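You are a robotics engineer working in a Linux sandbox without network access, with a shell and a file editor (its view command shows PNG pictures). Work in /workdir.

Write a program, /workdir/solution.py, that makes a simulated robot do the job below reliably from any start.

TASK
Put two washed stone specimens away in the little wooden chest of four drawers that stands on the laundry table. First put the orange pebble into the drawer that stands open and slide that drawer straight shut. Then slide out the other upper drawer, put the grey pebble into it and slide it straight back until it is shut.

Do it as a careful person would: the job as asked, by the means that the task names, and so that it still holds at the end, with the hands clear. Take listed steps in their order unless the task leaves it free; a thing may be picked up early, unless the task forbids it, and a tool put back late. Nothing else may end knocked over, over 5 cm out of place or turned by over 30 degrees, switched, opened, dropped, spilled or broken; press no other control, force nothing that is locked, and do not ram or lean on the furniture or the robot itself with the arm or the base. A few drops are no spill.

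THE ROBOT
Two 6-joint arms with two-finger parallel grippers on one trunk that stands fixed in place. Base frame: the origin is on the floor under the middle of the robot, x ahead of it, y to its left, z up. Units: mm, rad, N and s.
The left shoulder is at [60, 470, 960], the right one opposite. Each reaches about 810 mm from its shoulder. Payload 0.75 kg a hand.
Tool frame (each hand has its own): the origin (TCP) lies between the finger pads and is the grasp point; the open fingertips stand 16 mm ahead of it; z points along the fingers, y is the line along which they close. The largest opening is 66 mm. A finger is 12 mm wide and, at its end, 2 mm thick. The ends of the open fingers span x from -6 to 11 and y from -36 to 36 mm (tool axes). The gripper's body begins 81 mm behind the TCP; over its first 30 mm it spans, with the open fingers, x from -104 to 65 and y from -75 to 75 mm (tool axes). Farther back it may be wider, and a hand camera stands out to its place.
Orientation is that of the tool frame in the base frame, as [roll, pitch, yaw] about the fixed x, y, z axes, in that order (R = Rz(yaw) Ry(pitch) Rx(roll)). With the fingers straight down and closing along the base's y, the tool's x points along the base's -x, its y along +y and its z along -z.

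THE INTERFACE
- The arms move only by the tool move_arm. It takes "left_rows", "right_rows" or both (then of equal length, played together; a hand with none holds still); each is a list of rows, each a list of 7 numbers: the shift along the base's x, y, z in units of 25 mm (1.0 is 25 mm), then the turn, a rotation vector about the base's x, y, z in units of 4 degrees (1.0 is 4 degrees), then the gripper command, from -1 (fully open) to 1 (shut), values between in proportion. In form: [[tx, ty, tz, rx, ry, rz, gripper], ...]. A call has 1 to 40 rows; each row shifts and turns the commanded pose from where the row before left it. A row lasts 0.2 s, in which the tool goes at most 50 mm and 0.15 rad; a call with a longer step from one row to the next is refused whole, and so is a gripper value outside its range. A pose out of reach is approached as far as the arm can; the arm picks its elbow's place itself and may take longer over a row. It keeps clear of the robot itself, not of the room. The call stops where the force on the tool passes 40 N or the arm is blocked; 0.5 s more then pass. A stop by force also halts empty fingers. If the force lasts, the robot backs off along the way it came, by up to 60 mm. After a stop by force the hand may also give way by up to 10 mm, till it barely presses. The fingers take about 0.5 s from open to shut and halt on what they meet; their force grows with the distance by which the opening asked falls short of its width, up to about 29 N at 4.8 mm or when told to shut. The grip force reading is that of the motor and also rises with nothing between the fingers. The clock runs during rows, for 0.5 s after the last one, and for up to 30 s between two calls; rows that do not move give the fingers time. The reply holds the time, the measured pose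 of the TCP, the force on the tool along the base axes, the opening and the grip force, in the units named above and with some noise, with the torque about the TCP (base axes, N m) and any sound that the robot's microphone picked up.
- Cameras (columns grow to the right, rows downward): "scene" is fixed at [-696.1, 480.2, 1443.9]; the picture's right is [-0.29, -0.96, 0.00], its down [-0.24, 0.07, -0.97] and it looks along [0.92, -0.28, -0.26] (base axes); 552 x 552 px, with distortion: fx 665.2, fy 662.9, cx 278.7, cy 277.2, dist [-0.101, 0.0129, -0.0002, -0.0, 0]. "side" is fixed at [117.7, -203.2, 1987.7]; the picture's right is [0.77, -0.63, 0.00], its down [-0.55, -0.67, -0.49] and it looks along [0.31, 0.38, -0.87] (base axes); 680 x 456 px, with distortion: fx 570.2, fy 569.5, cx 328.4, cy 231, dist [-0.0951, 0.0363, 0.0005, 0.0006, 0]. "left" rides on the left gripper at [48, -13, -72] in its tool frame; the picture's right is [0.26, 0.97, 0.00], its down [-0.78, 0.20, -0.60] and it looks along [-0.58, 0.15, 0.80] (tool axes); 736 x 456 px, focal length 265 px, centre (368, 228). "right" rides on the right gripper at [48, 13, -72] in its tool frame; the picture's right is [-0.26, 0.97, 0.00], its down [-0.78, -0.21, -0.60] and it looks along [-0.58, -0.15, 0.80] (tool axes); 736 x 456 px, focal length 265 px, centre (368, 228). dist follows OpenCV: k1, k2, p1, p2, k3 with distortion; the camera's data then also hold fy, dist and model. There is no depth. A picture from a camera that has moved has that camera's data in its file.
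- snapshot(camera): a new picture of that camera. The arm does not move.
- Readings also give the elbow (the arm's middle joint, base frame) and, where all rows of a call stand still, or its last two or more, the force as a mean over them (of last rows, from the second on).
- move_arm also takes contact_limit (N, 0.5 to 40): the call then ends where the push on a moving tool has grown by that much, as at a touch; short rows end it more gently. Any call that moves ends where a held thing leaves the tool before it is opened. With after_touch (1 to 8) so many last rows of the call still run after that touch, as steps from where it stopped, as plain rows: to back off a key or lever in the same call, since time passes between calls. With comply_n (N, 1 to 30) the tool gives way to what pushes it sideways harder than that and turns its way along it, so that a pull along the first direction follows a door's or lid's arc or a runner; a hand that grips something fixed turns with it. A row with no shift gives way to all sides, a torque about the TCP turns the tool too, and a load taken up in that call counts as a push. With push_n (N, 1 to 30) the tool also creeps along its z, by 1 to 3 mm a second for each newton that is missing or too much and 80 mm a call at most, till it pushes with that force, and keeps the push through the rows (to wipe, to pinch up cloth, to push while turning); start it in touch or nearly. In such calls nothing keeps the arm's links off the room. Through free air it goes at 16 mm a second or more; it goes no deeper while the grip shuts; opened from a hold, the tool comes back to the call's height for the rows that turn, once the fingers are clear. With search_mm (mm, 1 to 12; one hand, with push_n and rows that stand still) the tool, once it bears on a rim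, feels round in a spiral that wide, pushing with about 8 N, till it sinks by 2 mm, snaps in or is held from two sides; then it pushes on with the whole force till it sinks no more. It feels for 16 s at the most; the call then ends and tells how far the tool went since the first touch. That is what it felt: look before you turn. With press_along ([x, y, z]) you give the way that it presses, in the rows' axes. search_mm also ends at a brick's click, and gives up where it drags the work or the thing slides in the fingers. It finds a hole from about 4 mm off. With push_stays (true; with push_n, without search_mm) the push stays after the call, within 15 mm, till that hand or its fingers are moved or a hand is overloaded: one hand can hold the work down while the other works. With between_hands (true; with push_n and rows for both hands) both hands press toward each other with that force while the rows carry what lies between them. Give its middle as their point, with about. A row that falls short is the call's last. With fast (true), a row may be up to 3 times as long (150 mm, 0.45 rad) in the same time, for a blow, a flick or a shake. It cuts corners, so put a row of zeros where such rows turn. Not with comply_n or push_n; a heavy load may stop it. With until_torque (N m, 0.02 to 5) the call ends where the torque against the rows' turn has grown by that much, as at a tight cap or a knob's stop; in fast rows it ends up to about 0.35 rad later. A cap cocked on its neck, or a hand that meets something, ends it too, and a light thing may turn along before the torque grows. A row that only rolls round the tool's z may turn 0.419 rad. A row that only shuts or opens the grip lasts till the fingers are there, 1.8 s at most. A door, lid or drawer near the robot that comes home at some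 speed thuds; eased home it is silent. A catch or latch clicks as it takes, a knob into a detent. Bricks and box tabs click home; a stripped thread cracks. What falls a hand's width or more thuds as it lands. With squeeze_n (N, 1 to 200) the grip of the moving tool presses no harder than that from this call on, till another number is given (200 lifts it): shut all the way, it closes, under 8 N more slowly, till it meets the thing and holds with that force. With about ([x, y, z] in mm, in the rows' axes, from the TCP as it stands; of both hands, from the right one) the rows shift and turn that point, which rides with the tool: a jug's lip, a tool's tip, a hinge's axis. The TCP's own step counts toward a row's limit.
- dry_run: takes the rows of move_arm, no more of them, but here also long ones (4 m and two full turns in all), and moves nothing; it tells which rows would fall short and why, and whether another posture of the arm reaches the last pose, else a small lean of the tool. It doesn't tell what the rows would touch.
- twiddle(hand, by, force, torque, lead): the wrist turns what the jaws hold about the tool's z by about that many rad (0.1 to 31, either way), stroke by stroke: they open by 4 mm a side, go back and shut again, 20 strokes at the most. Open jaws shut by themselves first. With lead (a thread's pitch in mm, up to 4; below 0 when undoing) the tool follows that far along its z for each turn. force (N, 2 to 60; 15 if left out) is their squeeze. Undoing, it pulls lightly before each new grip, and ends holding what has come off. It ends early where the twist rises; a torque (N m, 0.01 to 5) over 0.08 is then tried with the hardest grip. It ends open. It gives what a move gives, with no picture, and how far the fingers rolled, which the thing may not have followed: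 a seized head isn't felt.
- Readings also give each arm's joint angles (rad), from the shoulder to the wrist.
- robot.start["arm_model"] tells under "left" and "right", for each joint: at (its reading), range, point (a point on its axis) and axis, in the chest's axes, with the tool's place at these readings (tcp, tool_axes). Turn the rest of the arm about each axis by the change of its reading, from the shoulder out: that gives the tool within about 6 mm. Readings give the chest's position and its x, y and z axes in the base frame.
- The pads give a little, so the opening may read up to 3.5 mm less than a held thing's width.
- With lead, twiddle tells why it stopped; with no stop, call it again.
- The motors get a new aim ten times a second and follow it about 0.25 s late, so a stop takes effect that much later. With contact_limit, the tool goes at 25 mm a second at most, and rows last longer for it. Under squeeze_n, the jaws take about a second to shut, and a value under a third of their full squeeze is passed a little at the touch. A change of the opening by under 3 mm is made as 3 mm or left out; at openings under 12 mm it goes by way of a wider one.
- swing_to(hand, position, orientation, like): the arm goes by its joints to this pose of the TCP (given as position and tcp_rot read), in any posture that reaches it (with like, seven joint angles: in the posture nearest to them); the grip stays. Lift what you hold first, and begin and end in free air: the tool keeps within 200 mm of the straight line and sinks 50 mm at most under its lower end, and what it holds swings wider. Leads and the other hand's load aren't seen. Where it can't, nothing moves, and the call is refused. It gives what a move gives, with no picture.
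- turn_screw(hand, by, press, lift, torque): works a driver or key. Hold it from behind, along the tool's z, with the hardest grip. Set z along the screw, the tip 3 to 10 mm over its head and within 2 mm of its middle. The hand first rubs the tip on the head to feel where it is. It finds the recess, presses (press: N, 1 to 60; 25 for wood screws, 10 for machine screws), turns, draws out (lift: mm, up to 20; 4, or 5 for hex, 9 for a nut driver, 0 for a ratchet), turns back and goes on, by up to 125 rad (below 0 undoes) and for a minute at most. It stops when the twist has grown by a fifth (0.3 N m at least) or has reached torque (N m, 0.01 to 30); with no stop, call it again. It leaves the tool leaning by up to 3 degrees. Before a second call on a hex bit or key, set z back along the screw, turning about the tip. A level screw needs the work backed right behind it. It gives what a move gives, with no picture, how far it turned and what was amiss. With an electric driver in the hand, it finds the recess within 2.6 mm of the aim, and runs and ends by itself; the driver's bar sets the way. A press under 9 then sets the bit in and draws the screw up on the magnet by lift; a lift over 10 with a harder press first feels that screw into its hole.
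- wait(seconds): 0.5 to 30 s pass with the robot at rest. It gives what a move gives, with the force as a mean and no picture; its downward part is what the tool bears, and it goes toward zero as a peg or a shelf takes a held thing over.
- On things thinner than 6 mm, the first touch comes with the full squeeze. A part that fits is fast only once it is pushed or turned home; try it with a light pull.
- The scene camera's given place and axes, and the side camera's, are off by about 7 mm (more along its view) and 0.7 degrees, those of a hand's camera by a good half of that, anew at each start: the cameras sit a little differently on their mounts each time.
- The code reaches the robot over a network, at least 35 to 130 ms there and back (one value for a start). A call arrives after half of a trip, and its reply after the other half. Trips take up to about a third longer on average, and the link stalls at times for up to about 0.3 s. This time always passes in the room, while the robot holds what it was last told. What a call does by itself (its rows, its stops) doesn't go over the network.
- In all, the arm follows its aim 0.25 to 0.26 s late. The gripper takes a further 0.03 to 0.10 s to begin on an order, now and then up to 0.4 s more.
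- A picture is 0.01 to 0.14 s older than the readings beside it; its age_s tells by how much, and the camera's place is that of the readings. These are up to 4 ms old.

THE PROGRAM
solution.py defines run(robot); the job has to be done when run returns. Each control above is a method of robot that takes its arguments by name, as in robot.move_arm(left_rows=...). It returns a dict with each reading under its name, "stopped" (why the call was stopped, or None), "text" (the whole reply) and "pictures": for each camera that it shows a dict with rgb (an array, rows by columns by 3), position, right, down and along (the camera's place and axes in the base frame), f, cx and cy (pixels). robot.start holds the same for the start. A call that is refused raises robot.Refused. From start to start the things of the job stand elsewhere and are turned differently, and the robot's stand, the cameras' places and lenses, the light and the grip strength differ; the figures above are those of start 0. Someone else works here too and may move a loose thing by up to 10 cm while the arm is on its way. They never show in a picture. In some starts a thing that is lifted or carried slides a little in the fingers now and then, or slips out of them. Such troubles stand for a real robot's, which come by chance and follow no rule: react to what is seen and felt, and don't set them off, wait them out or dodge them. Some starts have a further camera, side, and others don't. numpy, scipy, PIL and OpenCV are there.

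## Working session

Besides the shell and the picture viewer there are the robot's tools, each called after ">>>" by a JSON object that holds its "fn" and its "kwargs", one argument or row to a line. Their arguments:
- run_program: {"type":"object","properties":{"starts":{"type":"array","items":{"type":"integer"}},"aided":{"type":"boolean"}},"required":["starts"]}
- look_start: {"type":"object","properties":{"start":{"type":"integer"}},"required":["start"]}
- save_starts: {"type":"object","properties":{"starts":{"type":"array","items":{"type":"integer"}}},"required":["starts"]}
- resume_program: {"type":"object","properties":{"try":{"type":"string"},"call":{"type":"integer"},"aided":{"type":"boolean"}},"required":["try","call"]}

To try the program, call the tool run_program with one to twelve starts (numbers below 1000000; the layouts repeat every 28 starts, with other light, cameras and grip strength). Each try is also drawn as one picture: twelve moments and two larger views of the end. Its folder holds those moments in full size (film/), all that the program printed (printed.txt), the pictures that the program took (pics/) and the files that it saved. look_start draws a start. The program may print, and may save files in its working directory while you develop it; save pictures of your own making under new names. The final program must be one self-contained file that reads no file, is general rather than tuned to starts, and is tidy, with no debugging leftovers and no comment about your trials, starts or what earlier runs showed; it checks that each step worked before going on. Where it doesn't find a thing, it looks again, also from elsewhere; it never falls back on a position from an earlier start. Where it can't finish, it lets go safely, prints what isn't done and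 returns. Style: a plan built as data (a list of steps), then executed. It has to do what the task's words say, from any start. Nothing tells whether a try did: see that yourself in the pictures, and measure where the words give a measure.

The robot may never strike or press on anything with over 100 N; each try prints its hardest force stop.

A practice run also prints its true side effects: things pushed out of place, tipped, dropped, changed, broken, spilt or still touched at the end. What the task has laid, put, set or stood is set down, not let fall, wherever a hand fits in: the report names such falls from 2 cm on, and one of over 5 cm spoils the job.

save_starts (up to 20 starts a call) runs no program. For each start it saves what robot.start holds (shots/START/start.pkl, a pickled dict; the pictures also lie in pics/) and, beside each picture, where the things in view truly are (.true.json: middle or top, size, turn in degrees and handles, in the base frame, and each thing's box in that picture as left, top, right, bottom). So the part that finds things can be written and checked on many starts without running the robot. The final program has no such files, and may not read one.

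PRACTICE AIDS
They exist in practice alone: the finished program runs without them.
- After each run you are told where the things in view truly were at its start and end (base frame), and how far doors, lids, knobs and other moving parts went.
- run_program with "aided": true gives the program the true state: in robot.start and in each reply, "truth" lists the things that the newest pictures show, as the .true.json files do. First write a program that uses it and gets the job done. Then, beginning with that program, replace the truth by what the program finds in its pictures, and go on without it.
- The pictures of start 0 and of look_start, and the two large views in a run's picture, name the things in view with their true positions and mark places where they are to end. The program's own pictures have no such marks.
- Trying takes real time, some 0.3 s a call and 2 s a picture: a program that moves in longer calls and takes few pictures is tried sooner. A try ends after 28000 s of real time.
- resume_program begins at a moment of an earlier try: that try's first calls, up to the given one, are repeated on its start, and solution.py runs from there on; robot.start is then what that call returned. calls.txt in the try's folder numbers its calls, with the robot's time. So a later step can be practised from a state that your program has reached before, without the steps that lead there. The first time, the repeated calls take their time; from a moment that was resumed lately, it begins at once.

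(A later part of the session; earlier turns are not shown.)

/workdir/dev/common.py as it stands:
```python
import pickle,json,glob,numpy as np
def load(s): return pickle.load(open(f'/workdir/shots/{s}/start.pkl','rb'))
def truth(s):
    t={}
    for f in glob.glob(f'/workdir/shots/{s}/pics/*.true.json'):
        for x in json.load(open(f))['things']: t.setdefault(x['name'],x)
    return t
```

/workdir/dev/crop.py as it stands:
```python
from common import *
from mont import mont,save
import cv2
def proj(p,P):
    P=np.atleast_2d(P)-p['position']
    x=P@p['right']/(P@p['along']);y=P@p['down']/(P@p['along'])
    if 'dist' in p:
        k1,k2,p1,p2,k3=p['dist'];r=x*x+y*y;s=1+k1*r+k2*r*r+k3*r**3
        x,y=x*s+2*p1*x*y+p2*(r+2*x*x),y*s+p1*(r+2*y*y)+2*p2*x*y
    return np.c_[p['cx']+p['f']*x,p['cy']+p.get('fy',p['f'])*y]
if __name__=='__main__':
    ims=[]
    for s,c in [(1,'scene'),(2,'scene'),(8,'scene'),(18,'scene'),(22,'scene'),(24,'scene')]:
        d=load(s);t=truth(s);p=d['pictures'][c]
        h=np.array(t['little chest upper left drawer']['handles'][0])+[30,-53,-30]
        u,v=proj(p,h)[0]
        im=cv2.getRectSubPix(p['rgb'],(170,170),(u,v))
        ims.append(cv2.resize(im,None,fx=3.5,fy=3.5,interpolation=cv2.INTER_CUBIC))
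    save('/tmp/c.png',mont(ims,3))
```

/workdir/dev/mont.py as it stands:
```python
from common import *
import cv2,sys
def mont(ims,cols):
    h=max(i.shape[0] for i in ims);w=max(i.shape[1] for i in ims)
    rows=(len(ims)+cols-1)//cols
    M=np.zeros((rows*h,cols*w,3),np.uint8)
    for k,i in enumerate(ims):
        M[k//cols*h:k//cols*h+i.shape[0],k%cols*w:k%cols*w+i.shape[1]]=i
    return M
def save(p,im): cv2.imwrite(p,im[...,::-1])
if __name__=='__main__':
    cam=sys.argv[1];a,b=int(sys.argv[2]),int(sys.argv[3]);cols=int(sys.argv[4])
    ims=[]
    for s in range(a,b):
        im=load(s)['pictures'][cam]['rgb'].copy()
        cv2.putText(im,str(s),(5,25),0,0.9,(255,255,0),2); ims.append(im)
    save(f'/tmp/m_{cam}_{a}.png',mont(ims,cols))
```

```bash
cd /workdir; cut -c1-260 runs/004_start0/printed.txt | tail -n +20; ls runs/004_start0 runs/004_start0/pics | head -40; head -20 runs/004_start0/calls.txt | cut -c1-200; python3 - <<'E'
import sys,pickle,cv2; sys.path.insert(0,'dev')
from mont import *
st,L=pickle.load(open('runs/004_start0/log.pkl','rb'))
ims=[list(r['pictures'].values())[0]['rgb'] for t,r,l in L if t in('v','g1')]
save('/tmp/c.png',mont(ims,2))
E
```

```text
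left joints allow a turn about the tool's z of: [3.84, -2.269]
chest position: [-0.1, 0.1, 960.0]
chest axes: [[1.0, 0.0, 0.0], [0.0, 1.0, 0.0], [0.0, 0.0, 1.0]]
snap left ['stopped', 'text', 'taken', 'truth', 'pictures'] 1.09
taken
left to [ 330  200 1150] err [-2.8  1.4  2. ] [-0.4 -0.3 -0.1] F [3.2, -4.3, 8.8] None [] 2.5 2.96
50.0 0.0 [327.3, 201.5, 1151.8]
snap left ['stopped', 'text', 'taken', 'truth', 'pictures'] 0.81
left to [ 330  200 1150] err [-2.3  1.8  1.6] [-0.2 -0.3  0. ] F [-3.3, 3.3, -2.3] None [] 4.8 2.94
33.1 0.1 [327.7, 201.8, 1151.5]
snap left ['stopped', 'text', 'taken', 'truth', 'pictures'] 1.16
left to [ 330  200 1150] err [-2.6  1.6  1.2] [-0.2 -0.2 -0.1] F [3.2, -3.3, 8.2] None [] 7.0 3.87
16.9 0.0 [327.4, 201.6, 1151.0]
snap left ['stopped', 'text', 'taken', 'truth', 'pictures'] 0.74
left to [ 330  200 1150] err [-2.7  1.5  0.7] [-0.2 -0.1 -0.1] F [0.1, -2.7, 4.0] None [] 9.4 3.48
0.0 22.6 [327.6, 201.5, 1150.7]
snap left ['stopped', 'text', 'taken', 'truth', 'pictures'] 0.84
left to [ 330  200 1150] err [-2.3  1.6  0.5] [-0.3 -0.   0. ] F [0.8, -2.2, 3.7] None [] 11.8 3.39
65.9 0.1 [327.7, 201.7, 1150.4]
snap left ['stopped', 'text', 'taken', 'truth', 'pictures'] 0.7
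left to [ 420  150 1130] err [-2.4  1.6 -1.2] [ 0.1  0.1 -0. ] F [3.9, -3.5, 4.7] None [] 14.5 4.68
snap left ['stopped', 'text', 'taken', 'truth', 'pictures'] 0.82
snap side ['stopped', 'text', 'taken', 'truth', 'pictures'] 0.94
snap scene ['stopped', 'text', 'taken', 'truth', 'pictures'] 0.86
left to [ 470  110 1110] err [ -0.1  -1.7 -19.7] [ 1.4  1.8 -0.1] F [22.0, -20.8, 11.4] None [] 16.3 3.85
snap left ['stopped', 'text', 'taken', 'truth', 'pictures'] 0.79
snap side ['stopped', 'text', 'taken', 'truth', 'pictures'] 0.89
snap scene ['stopped', 'text', 'taken', 'truth', 'pictures'] 0.81
left to [ 520   80 1080] err [-5.9  3.1 -4.6] [0.5 0.8 0.1] F [-19.0, 15.6, -10.3] None [] 17.8 3.58
snap left ['stopped', 'text', 'taken', 'truth', 'pictures'] 0.75
snap side ['stopped', 'text', 'taken', 'truth', 'pictures'] 0.85
snap scene ['stopped', 'text', 'taken', 'truth', 'pictures'] 1.09
left to [ 500  185 1050] err [  1.    0.2 -17.2] [ 0.8  1.8 -0.2] F [13.1, -11.5, 2.3] None [] 19.6 4.44
snap left ['stopped', 'text', 'taken', 'truth', 'pictures'] 0.73
snap side ['stopped', 'text', 'taken', 'truth', 'pictures'] 1.0
snap scene ['stopped', 'text', 'taken', 'truth', 'pictures'] 0.8
left to [ 480  173 1020] err [-0.4  2.3  2.3] [-0.3 -0.  -0.4] F [3.0, -0.6, 6.4] None [] 21.5 3.83
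snap left ['stopped', 'text', 'taken', 'truth', 'pictures'] 0.75
snap side ['stopped', 'text', 'taken', 'truth', 'pictures'] 0.86
snap scene ['stopped', 'text', 'taken', 'truth', 'pictures'] 0.85
{'stopped': None, 'text': 'left hand would fall short: row 2 (row 2: the arm is stretched; short by 71.0 mm and 0.0 rad; no clear posture reaches the last pose from here)', 'left hand would fall short': 'row 2 (row 2: the arm is stretched; short by 71.0 mm and
left to [ 400  200 1150] err [-3.2  2.3 -2.5] [-0.  -0.3 -0.1] F [-12.3, 8.9, -11.3] None [] 24.1 6.93
runs/004_start0:
calls.txt
film
film.png
log.pkl
pics
printed.txt
solution.py

runs/004_start0/pics:
000_left.json
000_left.png
000_right.json
000_right.png
000_scene.json
000_scene.png
000_side.json
000_side.png
002_left.json
002_left.png
005_left.json
005_left.png
009_left.json
009_left.png
012_left.json
012_left.png
015_left.json
015_left.png
019_left.json
019_left.png
021_left.json
021_left.png
022_side.json
022_side.png
023_scene.json
023_scene.png
025_left.json
025_left.png
026_side.json
026_side.png
1 1.4 s move_arm
2 1.5 s snapshot
3 2.5 s move_arm
4 3.6 s wait
5 3.7 s snapshot
6 4.8 s move_arm
7 5.9 s wait
8 6.0 s snapshot
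9 7.0 s move_arm
10 8.1 s wait
11 8.2 s snapshot
12 9.4 s move_arm
13 10.5 s wait
14 10.6 s snapshot
15 11.8 s move_arm
16 12.9 s wait
17 13.0 s snapshot
18 14.5 s move_arm
19 14.6 s snapshot
20 14.8 s snapshot
```

View /tmp/c.png

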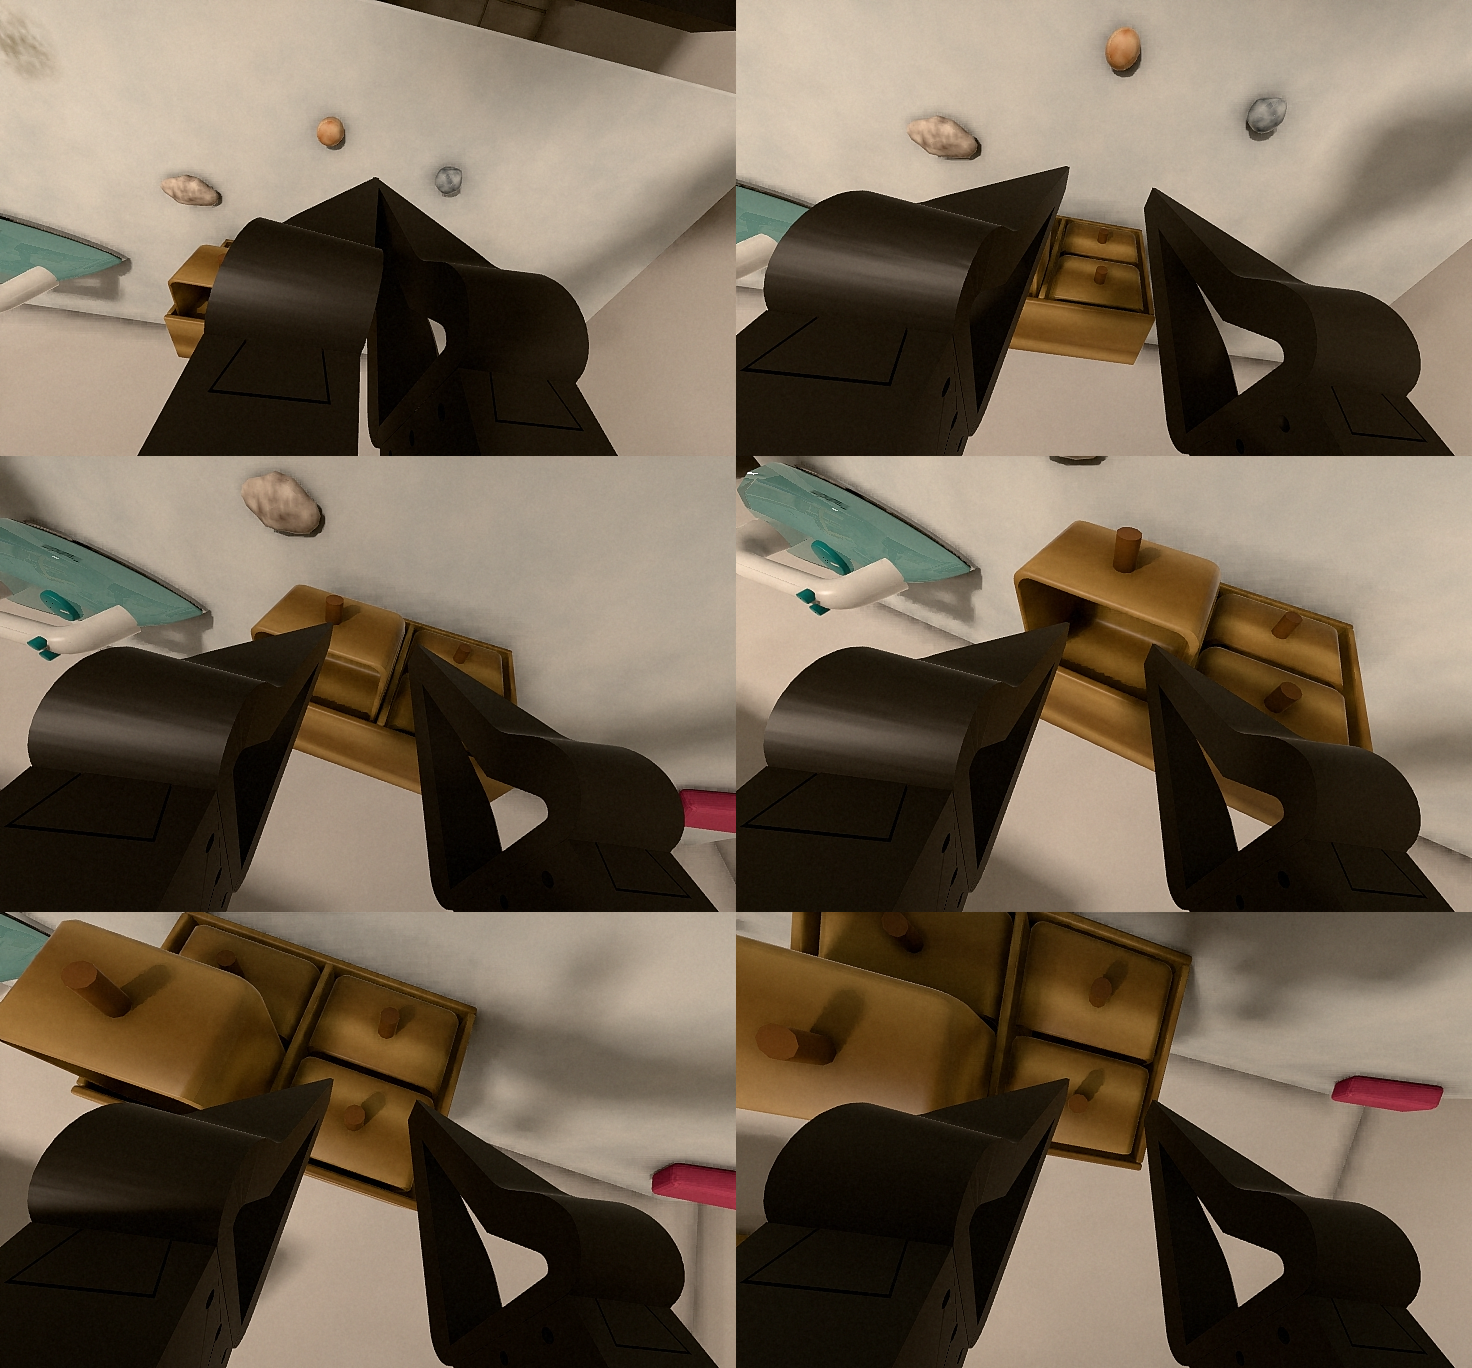

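```bash
cd /workdir; cat > dev/kin.py <<'E'
import numpy as np
from scipy.spatial.transform import Rotation as Rot
def unit(v):
    v=np.asarray(v,float);return v/np.linalg.norm(v)
def rotm(v):
    a=np.linalg.norm(v)
    if a<1e-12: return np.eye(3)
    x,y,z=np.asarray(v)/a;K=np.array([[0,-z,y],[z,0,-x],[-y,x,0]])
    return np.eye(3)+np.sin(a)*K+(1-np.cos(a))*K@K
def rotv(R): return Rot.from_matrix(R).as_rotvec()
def frame(z,y):
    z=unit(z);y=np.array(y,float);y=unit(y-z*(y@z))
    return np.c_[np.cross(y,z),y,z]
def pose(r,h): return np.array(r[h+'_position']),Rot.from_euler('xyz',r[h+'_tcp_rot']).as_matrix()
J6=[0,1,3,4,5,6]
def joints(r,h): return np.array(r[h+'_joint angles'])[J6]
class Kin:
    def __init__(s,start,h):
        m=start['arm_model'][h];o=np.array(start['chest position'])
        s.at=np.array(m['at'])[J6];s.rng=np.array(m['range'])[J6]
        s.pt=np.array(m['point'])[J6]+o;s.ax=np.array([unit(a) for a in np.array(m['axis'])[J6]])
        s.tcp=np.array(m['tcp'])+o;s.R=Rot.from_matrix(np.array(m['tool_axes']).T).as_matrix()
    def fk(s,q,jac=False):
        R=np.eye(3);t=np.zeros(3);A=[];P=[]
        for i in range(6):
            A.append(R@s.ax[i]);P.append(R@s.pt[i]+t)
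            Q=rotm(s.ax[i]*(q[i]-s.at[i]));t=t+R@(s.pt[i]-Q@s.pt[i]);R=R@Q
        p=R@s.tcp+t
        if not jac: return p,R@s.R
        A=np.array(A);P=np.array(P)
        return p,R@s.R,np.r_[np.cross(A,p-P).T,A.T]
    def ik(s,p,R,q):
        q=np.array(q,float);W=np.array([1,1,1,200,200,200.])
        for _ in range(60):
            pp,RR,J=s.fk(q,True);e=np.r_[p-pp,rotv(R@RR.T)]*W
            if np.abs(e).max()<0.02: break
            J=J*W[:,None];d=np.linalg.solve(J.T@J+4*np.eye(6),J.T@e)
            q=q+d*min(1,0.3/np.abs(d).max())
            q[2]=max(q[2],0.2)
        return q,np.abs(e).max()
E
cat > solution.py <<'E'
import sys; sys.path.insert(0,'/workdir/dev')
import numpy as np, pickle, time
from kin import *
def run(robot):
    LOG=[];last=[robot.start]
    r=robot.start
    K={h:Kin(r,h) for h in('left','right')}
    cmd={h:pose(r,h) for h in('left','right')}
    grip={'left':-1,'right':-1}
    def go(h,p,R,step=30,g=None,still=0,tag='',**k):
        if g is not None: grip[h]=g
        p0,R0=cmd[h];dp=np.array(p)-p0;dr=rotv(R@R0.T)
        n=int(max(1,np.ceil(np.linalg.norm(dp)/step),np.ceil(np.linalg.norm(dr)/0.13)))
        row=list(dp/n/25)+list(np.degrees(dr)/n/4)+[grip[h]]
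        r=robot.move_arm(**{h+'_rows':[row]*n+[[0]*6+[grip[h]]]*still},**k)
        cmd[h]=(np.array(p,float),R);last[0]=r
        note(h,r,tag)
    def note(h,r,tag):
        p,R=cmd[h];q=joints(r,h);qc,e=K[h].ik(p,R,q);pm,Rm=pose(r,h)
        LOG.append(('move',h,p,R,r,tag))
        print(tag,h[0],np.round(p).astype(int),'err',np.round(pm-p,1),'q',np.round(q,2),'qc-q',np.round((qc-q)*1000).astype(int),r[h+'_ft_force'],r['stopped'],r['clock'])
    def snap(c,tag):
        r=robot.snapshot(camera=c);LOG.append(('snap',tag,r['pictures'][c],last[0]))
    # dynamics near the working posture, well clear of the chest
    R=frame([.42,-.38,-1],[0,1,0]);P=np.array([420,-30,1050.])
    go('left',[380,60,1120],R);go('left',P,R,tag='arrive')
    for i in range(3): note('left',robot.wait(seconds=1),'wait')
    z=R[:,2]
    for d in [z*10]*4+[-z*10]*4+[np.array([0,0,-4.])]*5+[np.array([0,0,4.])]*8+[np.array([4,0,0.])]*4+[np.array([-4,0,0.])]*4:
        P=P+d;go('left',P,R,tag='step')
    for i in range(2): note('left',robot.wait(seconds=1),'wait')
    # turntable
    go('left',[400,0,1100],frame([1,-.3,-1],[0,1,0]))
    R=frame([1,0,0],[0,1,0]);go('left',[420,0,1070],R,g=0)
    Rr=np.c_[unit([0,-1,-1]),np.cross(unit([0,1,-1]),unit([0,-1,-1])),unit([0,1,-1])]
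    go('right',[300,-400,1260],cmd['right'][1]);go('right',[350,-220,1240],Rr);go('right',[385,-100,1160],Rr,still=3)
    for a in (0,-30,-45,-60,-90,-120,-135,30,45,60):
        go('left',[420,0,1070],rotm([np.radians(a),0,0])@R,still=2);snap('right',f't{a}')
    pickle.dump((robot.start,LOG),open('log.pkl','wb'))
E
```

```text
(no output)
```

>>> {"fn": "run_program", "kwargs": {
  "starts": [1]
}}

```text
start 1: the program ran to its end; ended at 63 s after 61 calls; force stops 0; side effects: none; picture: runs/005_start1/film.png
truly, at the start (base frame, mm): agate pebble middle [369.0, 18.0, 910.0], turned -86.0 degrees; upper right drawer of the little chest top [553.0, 16.0, 980.0], turned -90.0 degrees; little chest upper right drawer middle [552.0, 16.0, 1001.0], slid to 55.0 (shut 0.0, open 55.0); little chest upper left drawer middle [607.0, 123.0, 1001.0], slid to 0.0 (shut 0.0, open 55.0); granite pebble middle [358.0, 186.0, 915.0], turned -103.0 degrees; spray bottle trigger middle [350.0, -453.0, 1125.0], turned to -0.0 degrees (shut 0.0, open 20.0); spray bottle middle [350.0, -490.0, 1035.0], turned -90.0 degrees; fuse box cover middle [330.0, 584.0, 1357.0], turned to -0.0 degrees (shut 0.0, open 100.0); fuse box main breaker middle [214.0, 600.0, 1381.0], turned to 28.0 degrees (shut -28.0, open 28.0); iron heat dial middle [650.0, -365.0, 979.0], turned to 0.0 degrees (shut 0.0, open 270.0); iron middle [650.0, -350.0, 976.0], turned -90.0 degrees
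truly, at the end (base frame, mm): agate pebble middle [369.0, 18.0, 910.0], turned -86.0 degrees; upper right drawer of the little chest top [553.0, 16.0, 980.0], turned -90.0 degrees; little chest upper right drawer middle [552.0, 16.0, 1001.0], slid to 55.0 (shut 0.0, open 55.0); little chest upper left drawer middle [607.0, 123.0, 1001.0], slid to 0.0 (shut 0.0, open 55.0); granite pebble middle [358.0, 186.0, 915.0], turned -103.0 degrees; mussel shell middle [489.0, -146.0, 910.0], turned -90.0 degrees; little chest lower right drawer middle [607.0, 16.0, 933.0], slid to 0.0 (shut 0.0, open 55.0); little chest middle [613.0, 70.0, 975.0], turned -90.0 degrees; little chest lower left drawer middle [607.0, 123.0, 933.0], slid to 0.0 (shut 0.0, open 55.0); spray bottle trigger middle [350.0, -453.0, 1125.0], turned to -0.0 degrees (shut 0.0, open 20.0); iron heat dial middle [650.0, -365.0, 979.0], turned to 0.0 degrees (shut 0.0, open 270.0); spray bottle middle [350.0, -490.0, 1035.0], turned -90.0 degrees; iron middle [650.0, -350.0, 976.0], turned -90.0 degrees
truly, parts that move: little chest upper right drawer slides from 0 (shut) to 55 (open) mm: 55 at the start, 55 to 55 on the way, 55 at the end; little chest upper left drawer slides from 0 (shut) to 55 (open) mm: 0 at the start, 0 to 0 on the way, 0 at the end; spray bottle trigger turns from 0 (shut) to 20 (open) degrees: -0 at the start, -0 to -0 on the way, -0 at the end; fuse box cover turns from 0 (shut) to 100 (open) degrees: -0 at the start, -0 to -0 on the way, -0 at the end; fuse box main breaker turns from -28 (shut) to 28 (open) degrees: 28 at the start, 28 to 28 on the way, 28 at the end; iron heat dial turns from 0 (shut) to 270 (open) degrees: 0 at the start, 0 to 0 on the way, 0 at the end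; little chest lower right drawer slides from 0 (shut) to 55 (open) mm: 0 at the start, 0 to 0 on the way, 0 at the end; little chest lower left drawer slides from 0 (shut) to 55 (open) mm: 0 at the start, 0 to 0 on the way, 0 at the end
q [ -1 -46  -3  10  -3  -6] [19.4, -28.1, 8.5] None 31.8
wait l [ 420  -30 1062] err [  1.9  -1.8 -29.4] q [ 0.99  0.7   0.68 -0.14  1.32  0.92] qc-q [ -3 -43  -7  10  -1  -6] [18.5, -26.4, 7.3] None 33.4
wait l [ 420  -30 1062] err [  1.8  -2.2 -29. ] q [ 0.99  0.7   0.68 -0.14  1.32  0.92] qc-q [ -3 -43  -7  10  -1  -6] [6.7, -10.9, -1.6] None 34.9
 l [ 400    0 1100] err [  2.4  -5.1 -24.6] q [ 1.13  0.46  1.06 -0.64  1.14  1.17] qc-q [ -2 -46   4   5  -5  -8] [10.3, -22.6, 6.0] None 36.3
 l [ 420    0 1070] err [ 0.7  0.2 -1. ] q [ 1.24  0.59  1.35 -1.69  1.26  1.95] qc-q [ 1  1 -2 -3  6  1] [1.3, -0.9, 4.7] None 38.2
 r [ 300 -400 1260] err [ -1.4 -14.7 -19. ] q [ 0.23 -0.19  1.14 -0.    2.19  0.23] qc-q [  52   71 -155    6   90   54] [-9.9, -3.6, -14.7] None 39.8
 r [ 350 -220 1240] err [ -1.1 -15.1 -19.6] q [ 0.31 -0.13  1.38  0.74  1.59 -1.11] qc-q [  45   44 -119  -14   26   70] [-7.2, -3.2, -2.9] None 43.1
 r [ 385 -100 1160] err [ -0.8 -14.5 -22.6] q [ 0.58  0.11  1.38  0.68  1.25 -1.07] qc-q [  33   36 -125  -36   41   79] [-10.7, -9.1, -5.8] None 45.3
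 l [ 420    0 1070] err [ 0.2 -0.1 -3.2] q [ 1.24  0.59  1.35 -1.7   1.26  1.95] qc-q [ 1 -4 -4  4 -1  1] [-0.2, 5.1, 3.5] None 46.4
 l [ 420    0 1070] err [ 0.1  0.3 -3.2] q [ 1.24  0.59  1.35 -1.7   1.27  2.46] qc-q [ 1 -5 -1  4 -3 11] [-1.6, 9.2, 2.6] None 48.5
 l [ 420    0 1070] err [ 0.3  0.9 -4.7] q [ 1.24  0.6   1.34 -1.69  1.27  2.73] qc-q [ -1 -11   2  -2 -10   6] [-1.0, 2.2, 3.3] None 50.2
 l [ 420    0 1070] err [ 0.3  0.8 -5.2] q [ 1.24  0.6   1.34 -1.69  1.27  2.99] qc-q [ -1 -12   4  -5 -10  13] [-3.9, 16.5, 1.0] None 51.8
 l [ 420    0 1070] err [ 0.8  0.2 -3.1] q [ 1.24  0.6   1.33 -1.67  1.27  3.06] qc-q [ -1 -12  18 -18 -10 462] [-5.7, 16.7, 0.6] None 52.8
 l [ 420    0 1070] err [ 1.3 -0.9 -1.9] q [ 1.24  0.6   1.32 -1.67  1.27  3.06] qc-q [ -1 -16  28 -22 -10 984] [-5.7, 17.3, 0.7] None 53.7
 l [ 420    0 1070] err [ 1.1 -2.3 -1.4] q [ 1.24  0.61  1.31 -1.66  1.27  3.06] qc-q [  -1  -18   39  -27  -10 1244] [-5.0, 18.2, 0.4] None 54.5
 l [ 420    0 1070] err [  0.3  -6.3 -12.1] q [ 1.24  0.61  1.34 -1.7   1.25  0.22] qc-q [  -2  -24    5   10   12 1205] [1.6, -9.6, -1.0] None 60.1
 l [ 420    0 1070] err [  0.5  -6.7 -13.3] q [ 1.24  0.61  1.34 -1.7   1.25 -0.04] qc-q [  -1  -24    3    4   19 1210] [2.0, -8.0, -2.6] None 61.7
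 l [ 420    0 1070] err [  0.4  -6.4 -13.7] q [ 1.24  0.61  1.34 -1.69  1.25 -0.31] qc-q [  -1  -24    3    0   19 1211] [2.3, -5.9, -2.0] None 63.4
```

```bash
cd /workdir; head -36 runs/005_start1/printed.txt | cut -c1-150;  python3 - <<'E'
import sys,pickle,cv2; sys.path.insert(0,'dev')
from mont import *
st,L=pickle.load(open('runs/005_start1/log.pkl','rb'))
ims=[l[2]['rgb'][:300,100:636] for l in L if l[0]=='snap']
save('/tmp/c.png',mont([ims[i] for i in (0,1,2,3,4,7,8,9)],3))
E
```

```text
 l [ 380   60 1120] err [-1.4  5.  -3.6] q [ 0.95  0.23  1.16 -0.11  1.26  0.89] qc-q [  2   7 -17   4  -8  -2] [-7.5, 13.2, -7.5] None 3.4
arrive l [ 420  -30 1050] err [-1.8  2.6 -4.8] q [ 0.99  0.63  0.77 -0.14  1.26  0.93] qc-q [ -1   8 -26   8   4  -7] [-14.0, 21.3, -10.5] None 4.9
wait l [ 420  -30 1050] err [-1.   1.5 -4.4] q [ 0.99  0.63  0.76 -0.14  1.26  0.93] qc-q [ -3   3 -17  12   2  -9] [-13.2, 21.5, -8.3] None 6.5
wait l [ 420  -30 1050] err [-1.   1.3 -4.3] q [ 0.99  0.63  0.76 -0.14  1.26  0.93] qc-q [ -3   3 -15  12   2  -9] [-11.7, 19.1, -7.6] None 8.0
wait l [ 420  -30 1050] err [-1.1  1.1 -4.2] q [ 0.99  0.63  0.76 -0.14  1.26  0.93] qc-q [ -4   3 -15  12   2  -9] [-10.4, 17.3, -6.4] None 9.6
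step l [ 424  -33 1041] err [-3.   1.7 -5. ] q [ 0.99  0.65  0.76 -0.14  1.25  0.93] qc-q [ -7   3 -17  12  -5 -10] [-12.5, 18.3, -5.3] None 10.3
step l [ 427  -37 1033] err [-3.8  1.1 -4.9] q [ 0.99  0.67  0.75 -0.14  1.24  0.93] qc-q [ -8   5 -18  13  -3 -10] [-11.8, 17.4, -5.8] None 11.1
step l [ 431  -40 1024] err [-3.9  1.4 -5.4] q [ 0.99  0.69  0.74 -0.14  1.23  0.93] qc-q [ -8   3 -18  13  -5 -11] [-14.7, 22.0, -6.2] None 11.8
step l [ 435  -43 1015] err [-4.3  1.  -5.8] q [ 0.99  0.72  0.73 -0.14  1.22  0.93] qc-q [ -9   3 -20  14  -3 -12] [-13.7, 19.9, -4.6] None 12.6
step l [ 431  -40 1024] err [ -0.6  -1.3 -15.1] q [ 0.99  0.72  0.73 -0.14  1.22  0.93] qc-q [ -6 -20  -8  13   4 -11] [1.5, -4.2, 0.6] None 13.4
step l [ 427  -37 1033] err [  1.6  -2.1 -26.8] q [ 0.98  0.72  0.74 -0.14  1.23  0.93] qc-q [ -2 -41  -3  13   4 -10] [16.0, -24.1, 3.9] None 14.1
step l [ 424  -33 1041] err [  3.1  -1.9 -29.9] q [ 0.99  0.7   0.74 -0.14  1.25  0.93] qc-q [ -2 -49   1  12   2 -10] [12.9, -19.4, 1.1] None 14.9
step l [ 420  -30 1050] err [  3.3  -2.4 -28.6] q [ 0.99  0.68  0.74 -0.14  1.26  0.93] qc-q [ -1 -46  -1  12   2  -9] [15.6, -22.9, 2.9] None 15.6
step l [ 420  -30 1046] err [  2.2  -1.2 -29. ] q [ 0.99  0.68  0.76 -0.14  1.25  0.93] qc-q [ -1 -47   1  11  -8  -7] [17.9, -27.8, 6.4] None 16.4
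step l [ 420  -30 1042] err [  1.9  -1.4 -27.8] q [ 0.99  0.67  0.78 -0.14  1.24  0.94] qc-q [ -1 -46   2  10  -6  -6] [17.4, -25.3, 7.2] None 17.2
step l [ 420  -30 1038] err [  1.1  -1.1 -29. ] q [ 0.99  0.67  0.81 -0.14  1.22  0.94] qc-q [ -3 -45  -1  11  -7  -6] [16.9, -24.7, 5.7] None 17.9
step l [ 420  -30 1034] err [  1.5  -1.4 -28.8] q [ 0.99  0.67  0.82 -0.14  1.21  0.94] qc-q [ -3 -47   2  10  -7  -7] [17.7, -26.5, 5.8] None 18.7
step l [ 420  -30 1030] err [  0.9  -1.4 -28.4] q [ 0.99  0.66  0.84 -0.14  1.19  0.94] qc-q [ -3 -48   4  11 -10  -8] [17.4, -26.3, 5.8] None 19.4
step l [ 420  -30 1034] err [  0.6  -0.9 -31.7] q [ 0.99  0.66  0.84 -0.14  1.2   0.94] qc-q [ -3 -43 -12  12   0 -10] [0.0, -0.6, -8.0] None 20.2
step l [ 420  -30 1038] err [  0.8  -0.7 -30.3] q [ 0.99  0.66  0.82 -0.14  1.21  0.94] qc-q [ -3 -40 -14  13   2 -13] [0.5, 0.3, -7.7] None 21.0
step l [ 420  -30 1042] err [  0.8  -1.  -27.3] q [ 0.99  0.66  0.8  -0.14  1.23  0.94] qc-q [ -3 -37 -12  13   2 -13] [-1.2, 3.1, -8.3] None 21.7
step l [ 420  -30 1046] err [  0.6  -0.5 -26.2] q [ 0.99  0.66  0.78 -0.14  1.24  0.94] qc-q [ -3 -33 -17  14   3 -12] [-2.0, 3.9, -9.0] None 22.5
step l [ 420  -30 1050] err [  0.5  -0.2 -25. ] q [ 0.99  0.66  0.76 -0.14  1.26  0.94] qc-q [ -3 -28 -20  15   4 -12] [-2.3, 5.0, -8.1] None 23.2
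step l [ 420  -30 1054] err [  0.6  -0.6 -20.3] q [ 0.99  0.66  0.74 -0.14  1.28  0.94] qc-q [ -3 -23 -17  13   4 -13] [-6.5, 10.7, -7.5] None 24.0
step l [ 420  -30 1058] err [  0.2  -0.3 -17.4] q [ 0.99  0.66  0.72 -0.14  1.3   0.93] qc-q [ -4 -18 -19  14   5 -12] [-7.5, 12.3, -7.8] None 24.8
step l [ 420  -30 1062] err [  0.    0.  -11.6] q [ 0.99  0.66  0.68 -0.14  1.32  0.93] qc-q [ -4 -11 -12  14   2 -13] [-10.2, 17.4, -10.3] None 25.5
step l [ 424  -30 1062] err [-2.6 -0.2 -5.3] q [ 0.99  0.66  0.66 -0.14  1.32  0.92] qc-q [ -8   3 -21  13   5 -12] [-15.7, 23.3, -11.7] None 26.3
step l [ 428  -30 1062] err [-2.2 -0.3 -4.5] q [ 0.98  0.69  0.62 -0.13  1.34  0.91] qc-q [ -7  -1 -10  14   1  -9] [-16.5, 22.7, -11.2] None 27.0
step l [ 432  -30 1062] err [-2.1 -0.8 -5. ] q [ 0.98  0.7   0.59 -0.13  1.36  0.9 ] qc-q [ -8   0 -12  13   1 -10] [-16.3, 22.5, -10.5] None 28.0
step l [ 436  -30 1062] err [-2.4 -0.5 -4.4] q [ 0.97  0.72  0.56 -0.13  1.37  0.9 ] qc-q [ -8   2 -16  15   3 -11] [-16.9, 24.0, -11.0] None 28.8
step l [ 432  -30 1062] err [ 1.1 -0.3 -9.7] q [ 0.97  0.72  0.57 -0.13  1.36  0.9 ] qc-q [ -1 -18   6  11  -8  -3] [7.6, -10.7, 7.2] None 29.5
step l [ 428  -30 1062] err [  2.3  -1.  -21.2] q [ 0.97  0.72  0.61 -0.13  1.35  0.91] qc-q [  0 -36   4  10  -6  -4] [14.8, -21.1, 9.4] None 30.3
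step l [ 424  -30 1062] err [  2.5  -2.2 -29.7] q [ 0.98  0.72  0.64 -0.13  1.34  0.92] qc-q [ -1 -48   2  10  -7  -5] [19.6, -28.6, 8.7] None 31.0
step l [ 420  -30 1062] err [  2.2  -2.  -29.8] q [ 0.99  0.7   0.68 -0.14  1.32  0.92] qc-q [ -1 -46  -3  10  -3  -6] [19.4, -28.1, 8.5] None 31.8
wait l [ 420  -30 1062] err [  1.9  -1.8 -29.4] q [ 0.99  0.7   0.68 -0.14  1.32  0.92] qc-q [ -3 -43  -7  10  -1  -6] [18.5, -26.4, 7.3] None 33.4
wait l [ 420  -30 1062] err [  1.8  -2.2 -29. ] q [ 0.99  0.7   0.68 -0.14  1.32  0.92] qc-q [ -3 -43  -7  10  -1  -6] [6.7, -10.9, -1.6] None 34.9
```

View /tmp/c.png

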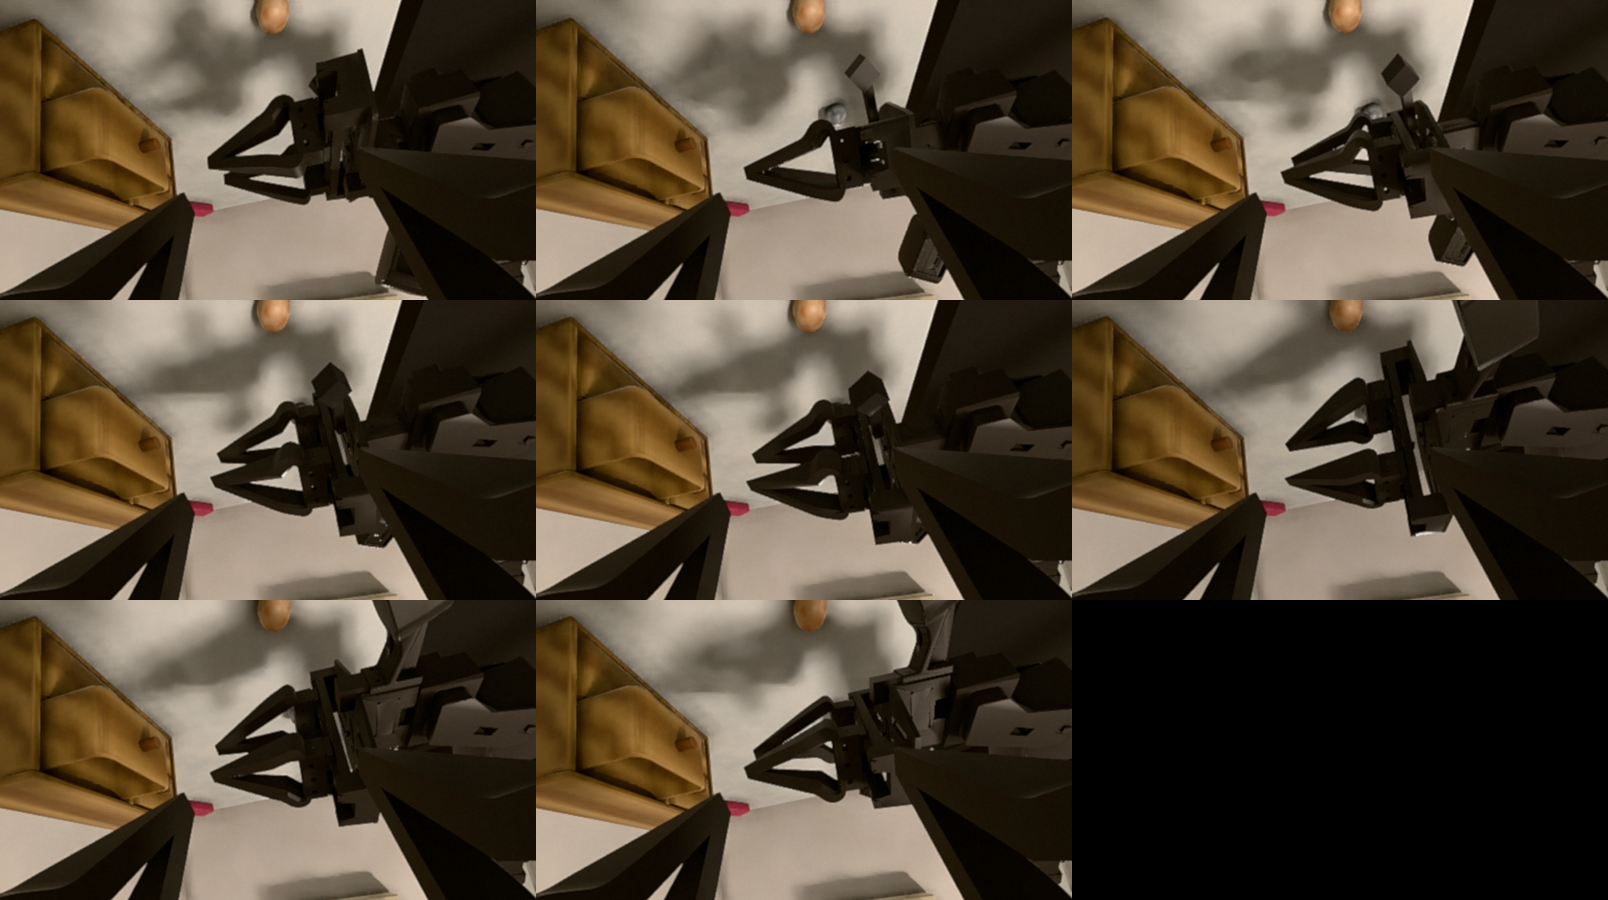

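```bash
cd /workdir; cat > dev/fing.py <<'E'
import sys,pickle,cv2
from mont import *
from kin import *
from crop import proj
st,L=pickle.load(open('runs/005_start1/log.pkl','rb'))
S=[l for l in L if l[0]=='snap']
out=[]
for l in S:
    p,R=pose(l[3],'left');c=R.T@(l[2]['position']-p);print(l[1],np.round(c),l[3]['left_grip_width'])
def rect(l,plane,val):
    p,R=pose(l[3],'left')
    z=np.arange(-110,40,0.2);a=np.arange(-70,70,0.2)
    Z,A=np.meshgrid(z,a)
    P=np.stack([A,np.full_like(A,val),Z],-1) if plane=='y' else np.stack([np.full_like(A,val),A,Z],-1)
    uv=proj(l[2],P.reshape(-1,3)@R.T+p).reshape(*A.shape,2).astype(np.float32)
    im=cv2.remap(l[2]['rgb'],uv[...,0],uv[...,1],cv2.INTER_CUBIC)
    im=(255*(im/255.)**0.6).astype(np.uint8)
    for zz in range(-110,40,10):
        u=int((zz+110)*5);cv2.line(im,(u,0),(u,699),(0,255,255),1);cv2.putText(im,str(zz),(u,12),0,0.4,(255,255,0))
    for zz in range(-70,70,10):
        u=int((zz+70)*5);cv2.line(im,(0,u),(749,u),(0,255,255),1);cv2.putText(im,str(zz),(0,u),0,0.4,(255,255,0))
    return im
p,R=pose(S[1][3],'left');sg=np.sign((R.T@(S[1][2]['position']-p))[1])
save('/tmp/c.png',mont([rect(S[1],'y',sg*20),rect(S[7],'x',-10)],2))
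E
python3 dev/fing.py
```

```text
t0 [ -89. -199.  -47.] 33.0
t-30 [  19. -218.  -48.] 33.0
t-45 [  76. -206.  -50.] 33.0
t-60 [ 125. -180.  -50.] 33.0
t-90 [ 141. -165.  -52.] 33.0
t-120 [ 142. -162.  -53.] 33.0
t-135 [ 142. -160.  -52.] 33.0
t30 [-173.  129.  -44.] 33.0
t45 [-132.  171.  -44.] 33.0
t60 [-83. 199. -45.] 33.0
```

View /tmp/c.png

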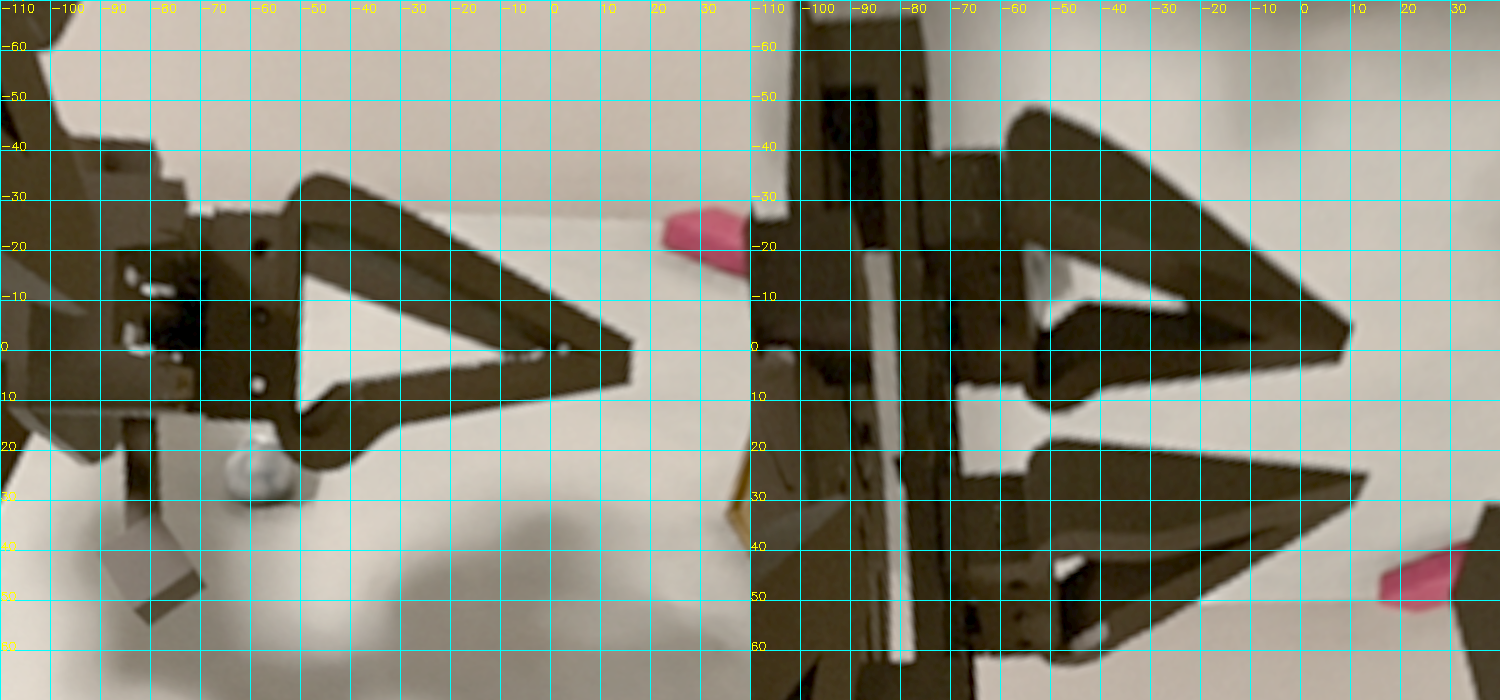

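```bash
cd /workdir; cat > solution.py <<'E'
import sys; sys.path.insert(0,'/workdir/dev')
import numpy as np, pickle, time
from kin import *
def boxpts(lo,hi,st=15):
    g=[np.linspace(a,b,max(2,int((b-a)/st)+1)) for a,b in zip(lo,hi)]
    return np.stack(np.meshgrid(*g),-1).reshape(-1,3)
G=np.r_[boxpts([-6,-36,0],[11,36,16]),boxpts([-25,-50,-25],[15,50,0]),boxpts([-36,-60,-75],[25,60,-25]),boxpts([-104,-75,-130],[65,75,-75]),boxpts([-45,-35,-220],[35,35,-130])]
def run(robot):
    LOG=[];last=[robot.start];t0=time.time()
    r=robot.start
    T={x['name']:x for x in r['truth']}
    kn=np.array(T['little chest upper left drawer']['handles'][0]);C=kn+[10.5,-53.5,-111]
    K={h:Kin(r,h) for h in('left','right')}
    cmd={h:pose(r,h) for h in('left','right')}
    grip={'left':-1,'right':-1}
    def clear(p,R):
        P=G@R.T+p-C;d=P[:,2].min()-30
        for lo,hi in (([-18,-110,0],[85,110,150]),([-73,-102,70],[0,-5,142])):
            d=min(d,np.linalg.norm(np.maximum(0,np.maximum(np.array(lo)-P,P-hi)),axis=1).min())
        return d
    def go(h,p,R,step=35,g=None,still=0,tag='',**k):
        if g is not None: grip[h]=g
        p0,R0=cmd[h];dp=np.array(p)-p0;dr=rotv(R@R0.T)
        n=int(max(2,np.ceil(np.linalg.norm(dp)/step),np.ceil(np.linalg.norm(dr)/0.13)))
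        row=np.r_[dp/n/25,np.degrees(dr)/n/4]
        rows=[list(row*f)+[grip[h]] for f in [1]*(n-1)+[.6,.3,.1]+[0]*still]
        r=robot.move_arm(**{h+'_rows':rows},**k)
        cmd[h]=(np.array(p,float),R);last[0]=r
        LOG.append(('move',h,np.array(p,float),R,r,tag))
    def snap(c,tag):
        r=robot.snapshot(camera=c);LOG.append(('snap',tag,r['pictures'][c],last[0]))
    rng=np.random.default_rng(int(T['agate pebble']['centre'][0]))
    def walk(h,N):
        n=0;sh=K[h].pt[1]
        while n<N:
            p=C+rng.uniform([-260,-130 if h=='left' else -170,70],[-40,220 if h=='left' else 0,250])
            az=np.arctan2(*(p-sh)[1::-1])*rng.uniform(0,1);th=np.radians(rng.uniform(0,70))
            R=frame([np.sin(th)*np.cos(az),np.sin(th)*np.sin(az),-np.cos(th)],[rng.uniform(-.4,.4),1,0])
            p0,R0=cmd[h];q=joints(last[0],h);ok=True
            if np.linalg.norm(p-p0)>170 and n: continue
            for f in np.linspace(0.1,1,7):
                pp=p0+(p-p0)*f;RR=rotm(rotv(R@R0.T)*f)@R0
                if clear(pp-[0,0,15],RR)<(35 if f>.3 else 25): ok=False;break
                q,e=K[h].ik(pp,RR,q)
                if e>.1 or q[2]<.42 or (q<K[h].rng[:,0]+.08).any() or (q>K[h].rng[:,1]-.05).any() or q[4]<.3: ok=False;break
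            if not ok: continue
            go(h,p,R,g=rng.choice([-1,-1,-.3,0]),tag='walk');snap(h,'walk');n+=1
    snap('left','first')
    go('left',[350,250,1130],frame([.2,-.2,-1],[0,1,0]))
    walk('left',16)
    if T['agate pebble']['centre'][0]==369:
        go('left',[400,100,1150],frame([1,-.3,-1],[0,1,0]))
        R=frame([1,0,0],[0,1,0]);go('left',[420,0,1090],R,g=-1)
        Rr=np.c_[unit([0,-1,-1]),np.cross(unit([0,1,-1]),unit([0,-1,-1])),unit([0,1,-1])]
        go('right',[270,-440,1200],frame([0.2,0.1,-1],[0,1,0]));go('right',[320,-260,1250],Rr);go('right',[385,-115,1200],Rr,still=3)
        for a in range(-45,160,15):
            go('left',[420,0,1090],rotm([np.radians(a),0,0])@R);snap('right',f't{a}')
    else:
        go('left',[300,380,1150],frame([.2,-.1,-1],[0,1,0]))
        go('right',[270,-440,1210],frame([0.3,0.1,-1],[0,1,0]));go('right',[300,-200,1230],frame([0.4,0.3,-1],[0,1,0]));go('right',[380,-80,1130],frame([0.4,0.3,-1],[0,1,0]))
        walk('right',10)
    pickle.dump((robot.start,LOG),open('log.pkl','wb'));print('real',time.time()-t0,time.ctime(t0))
E
```

```text
(no output)
```

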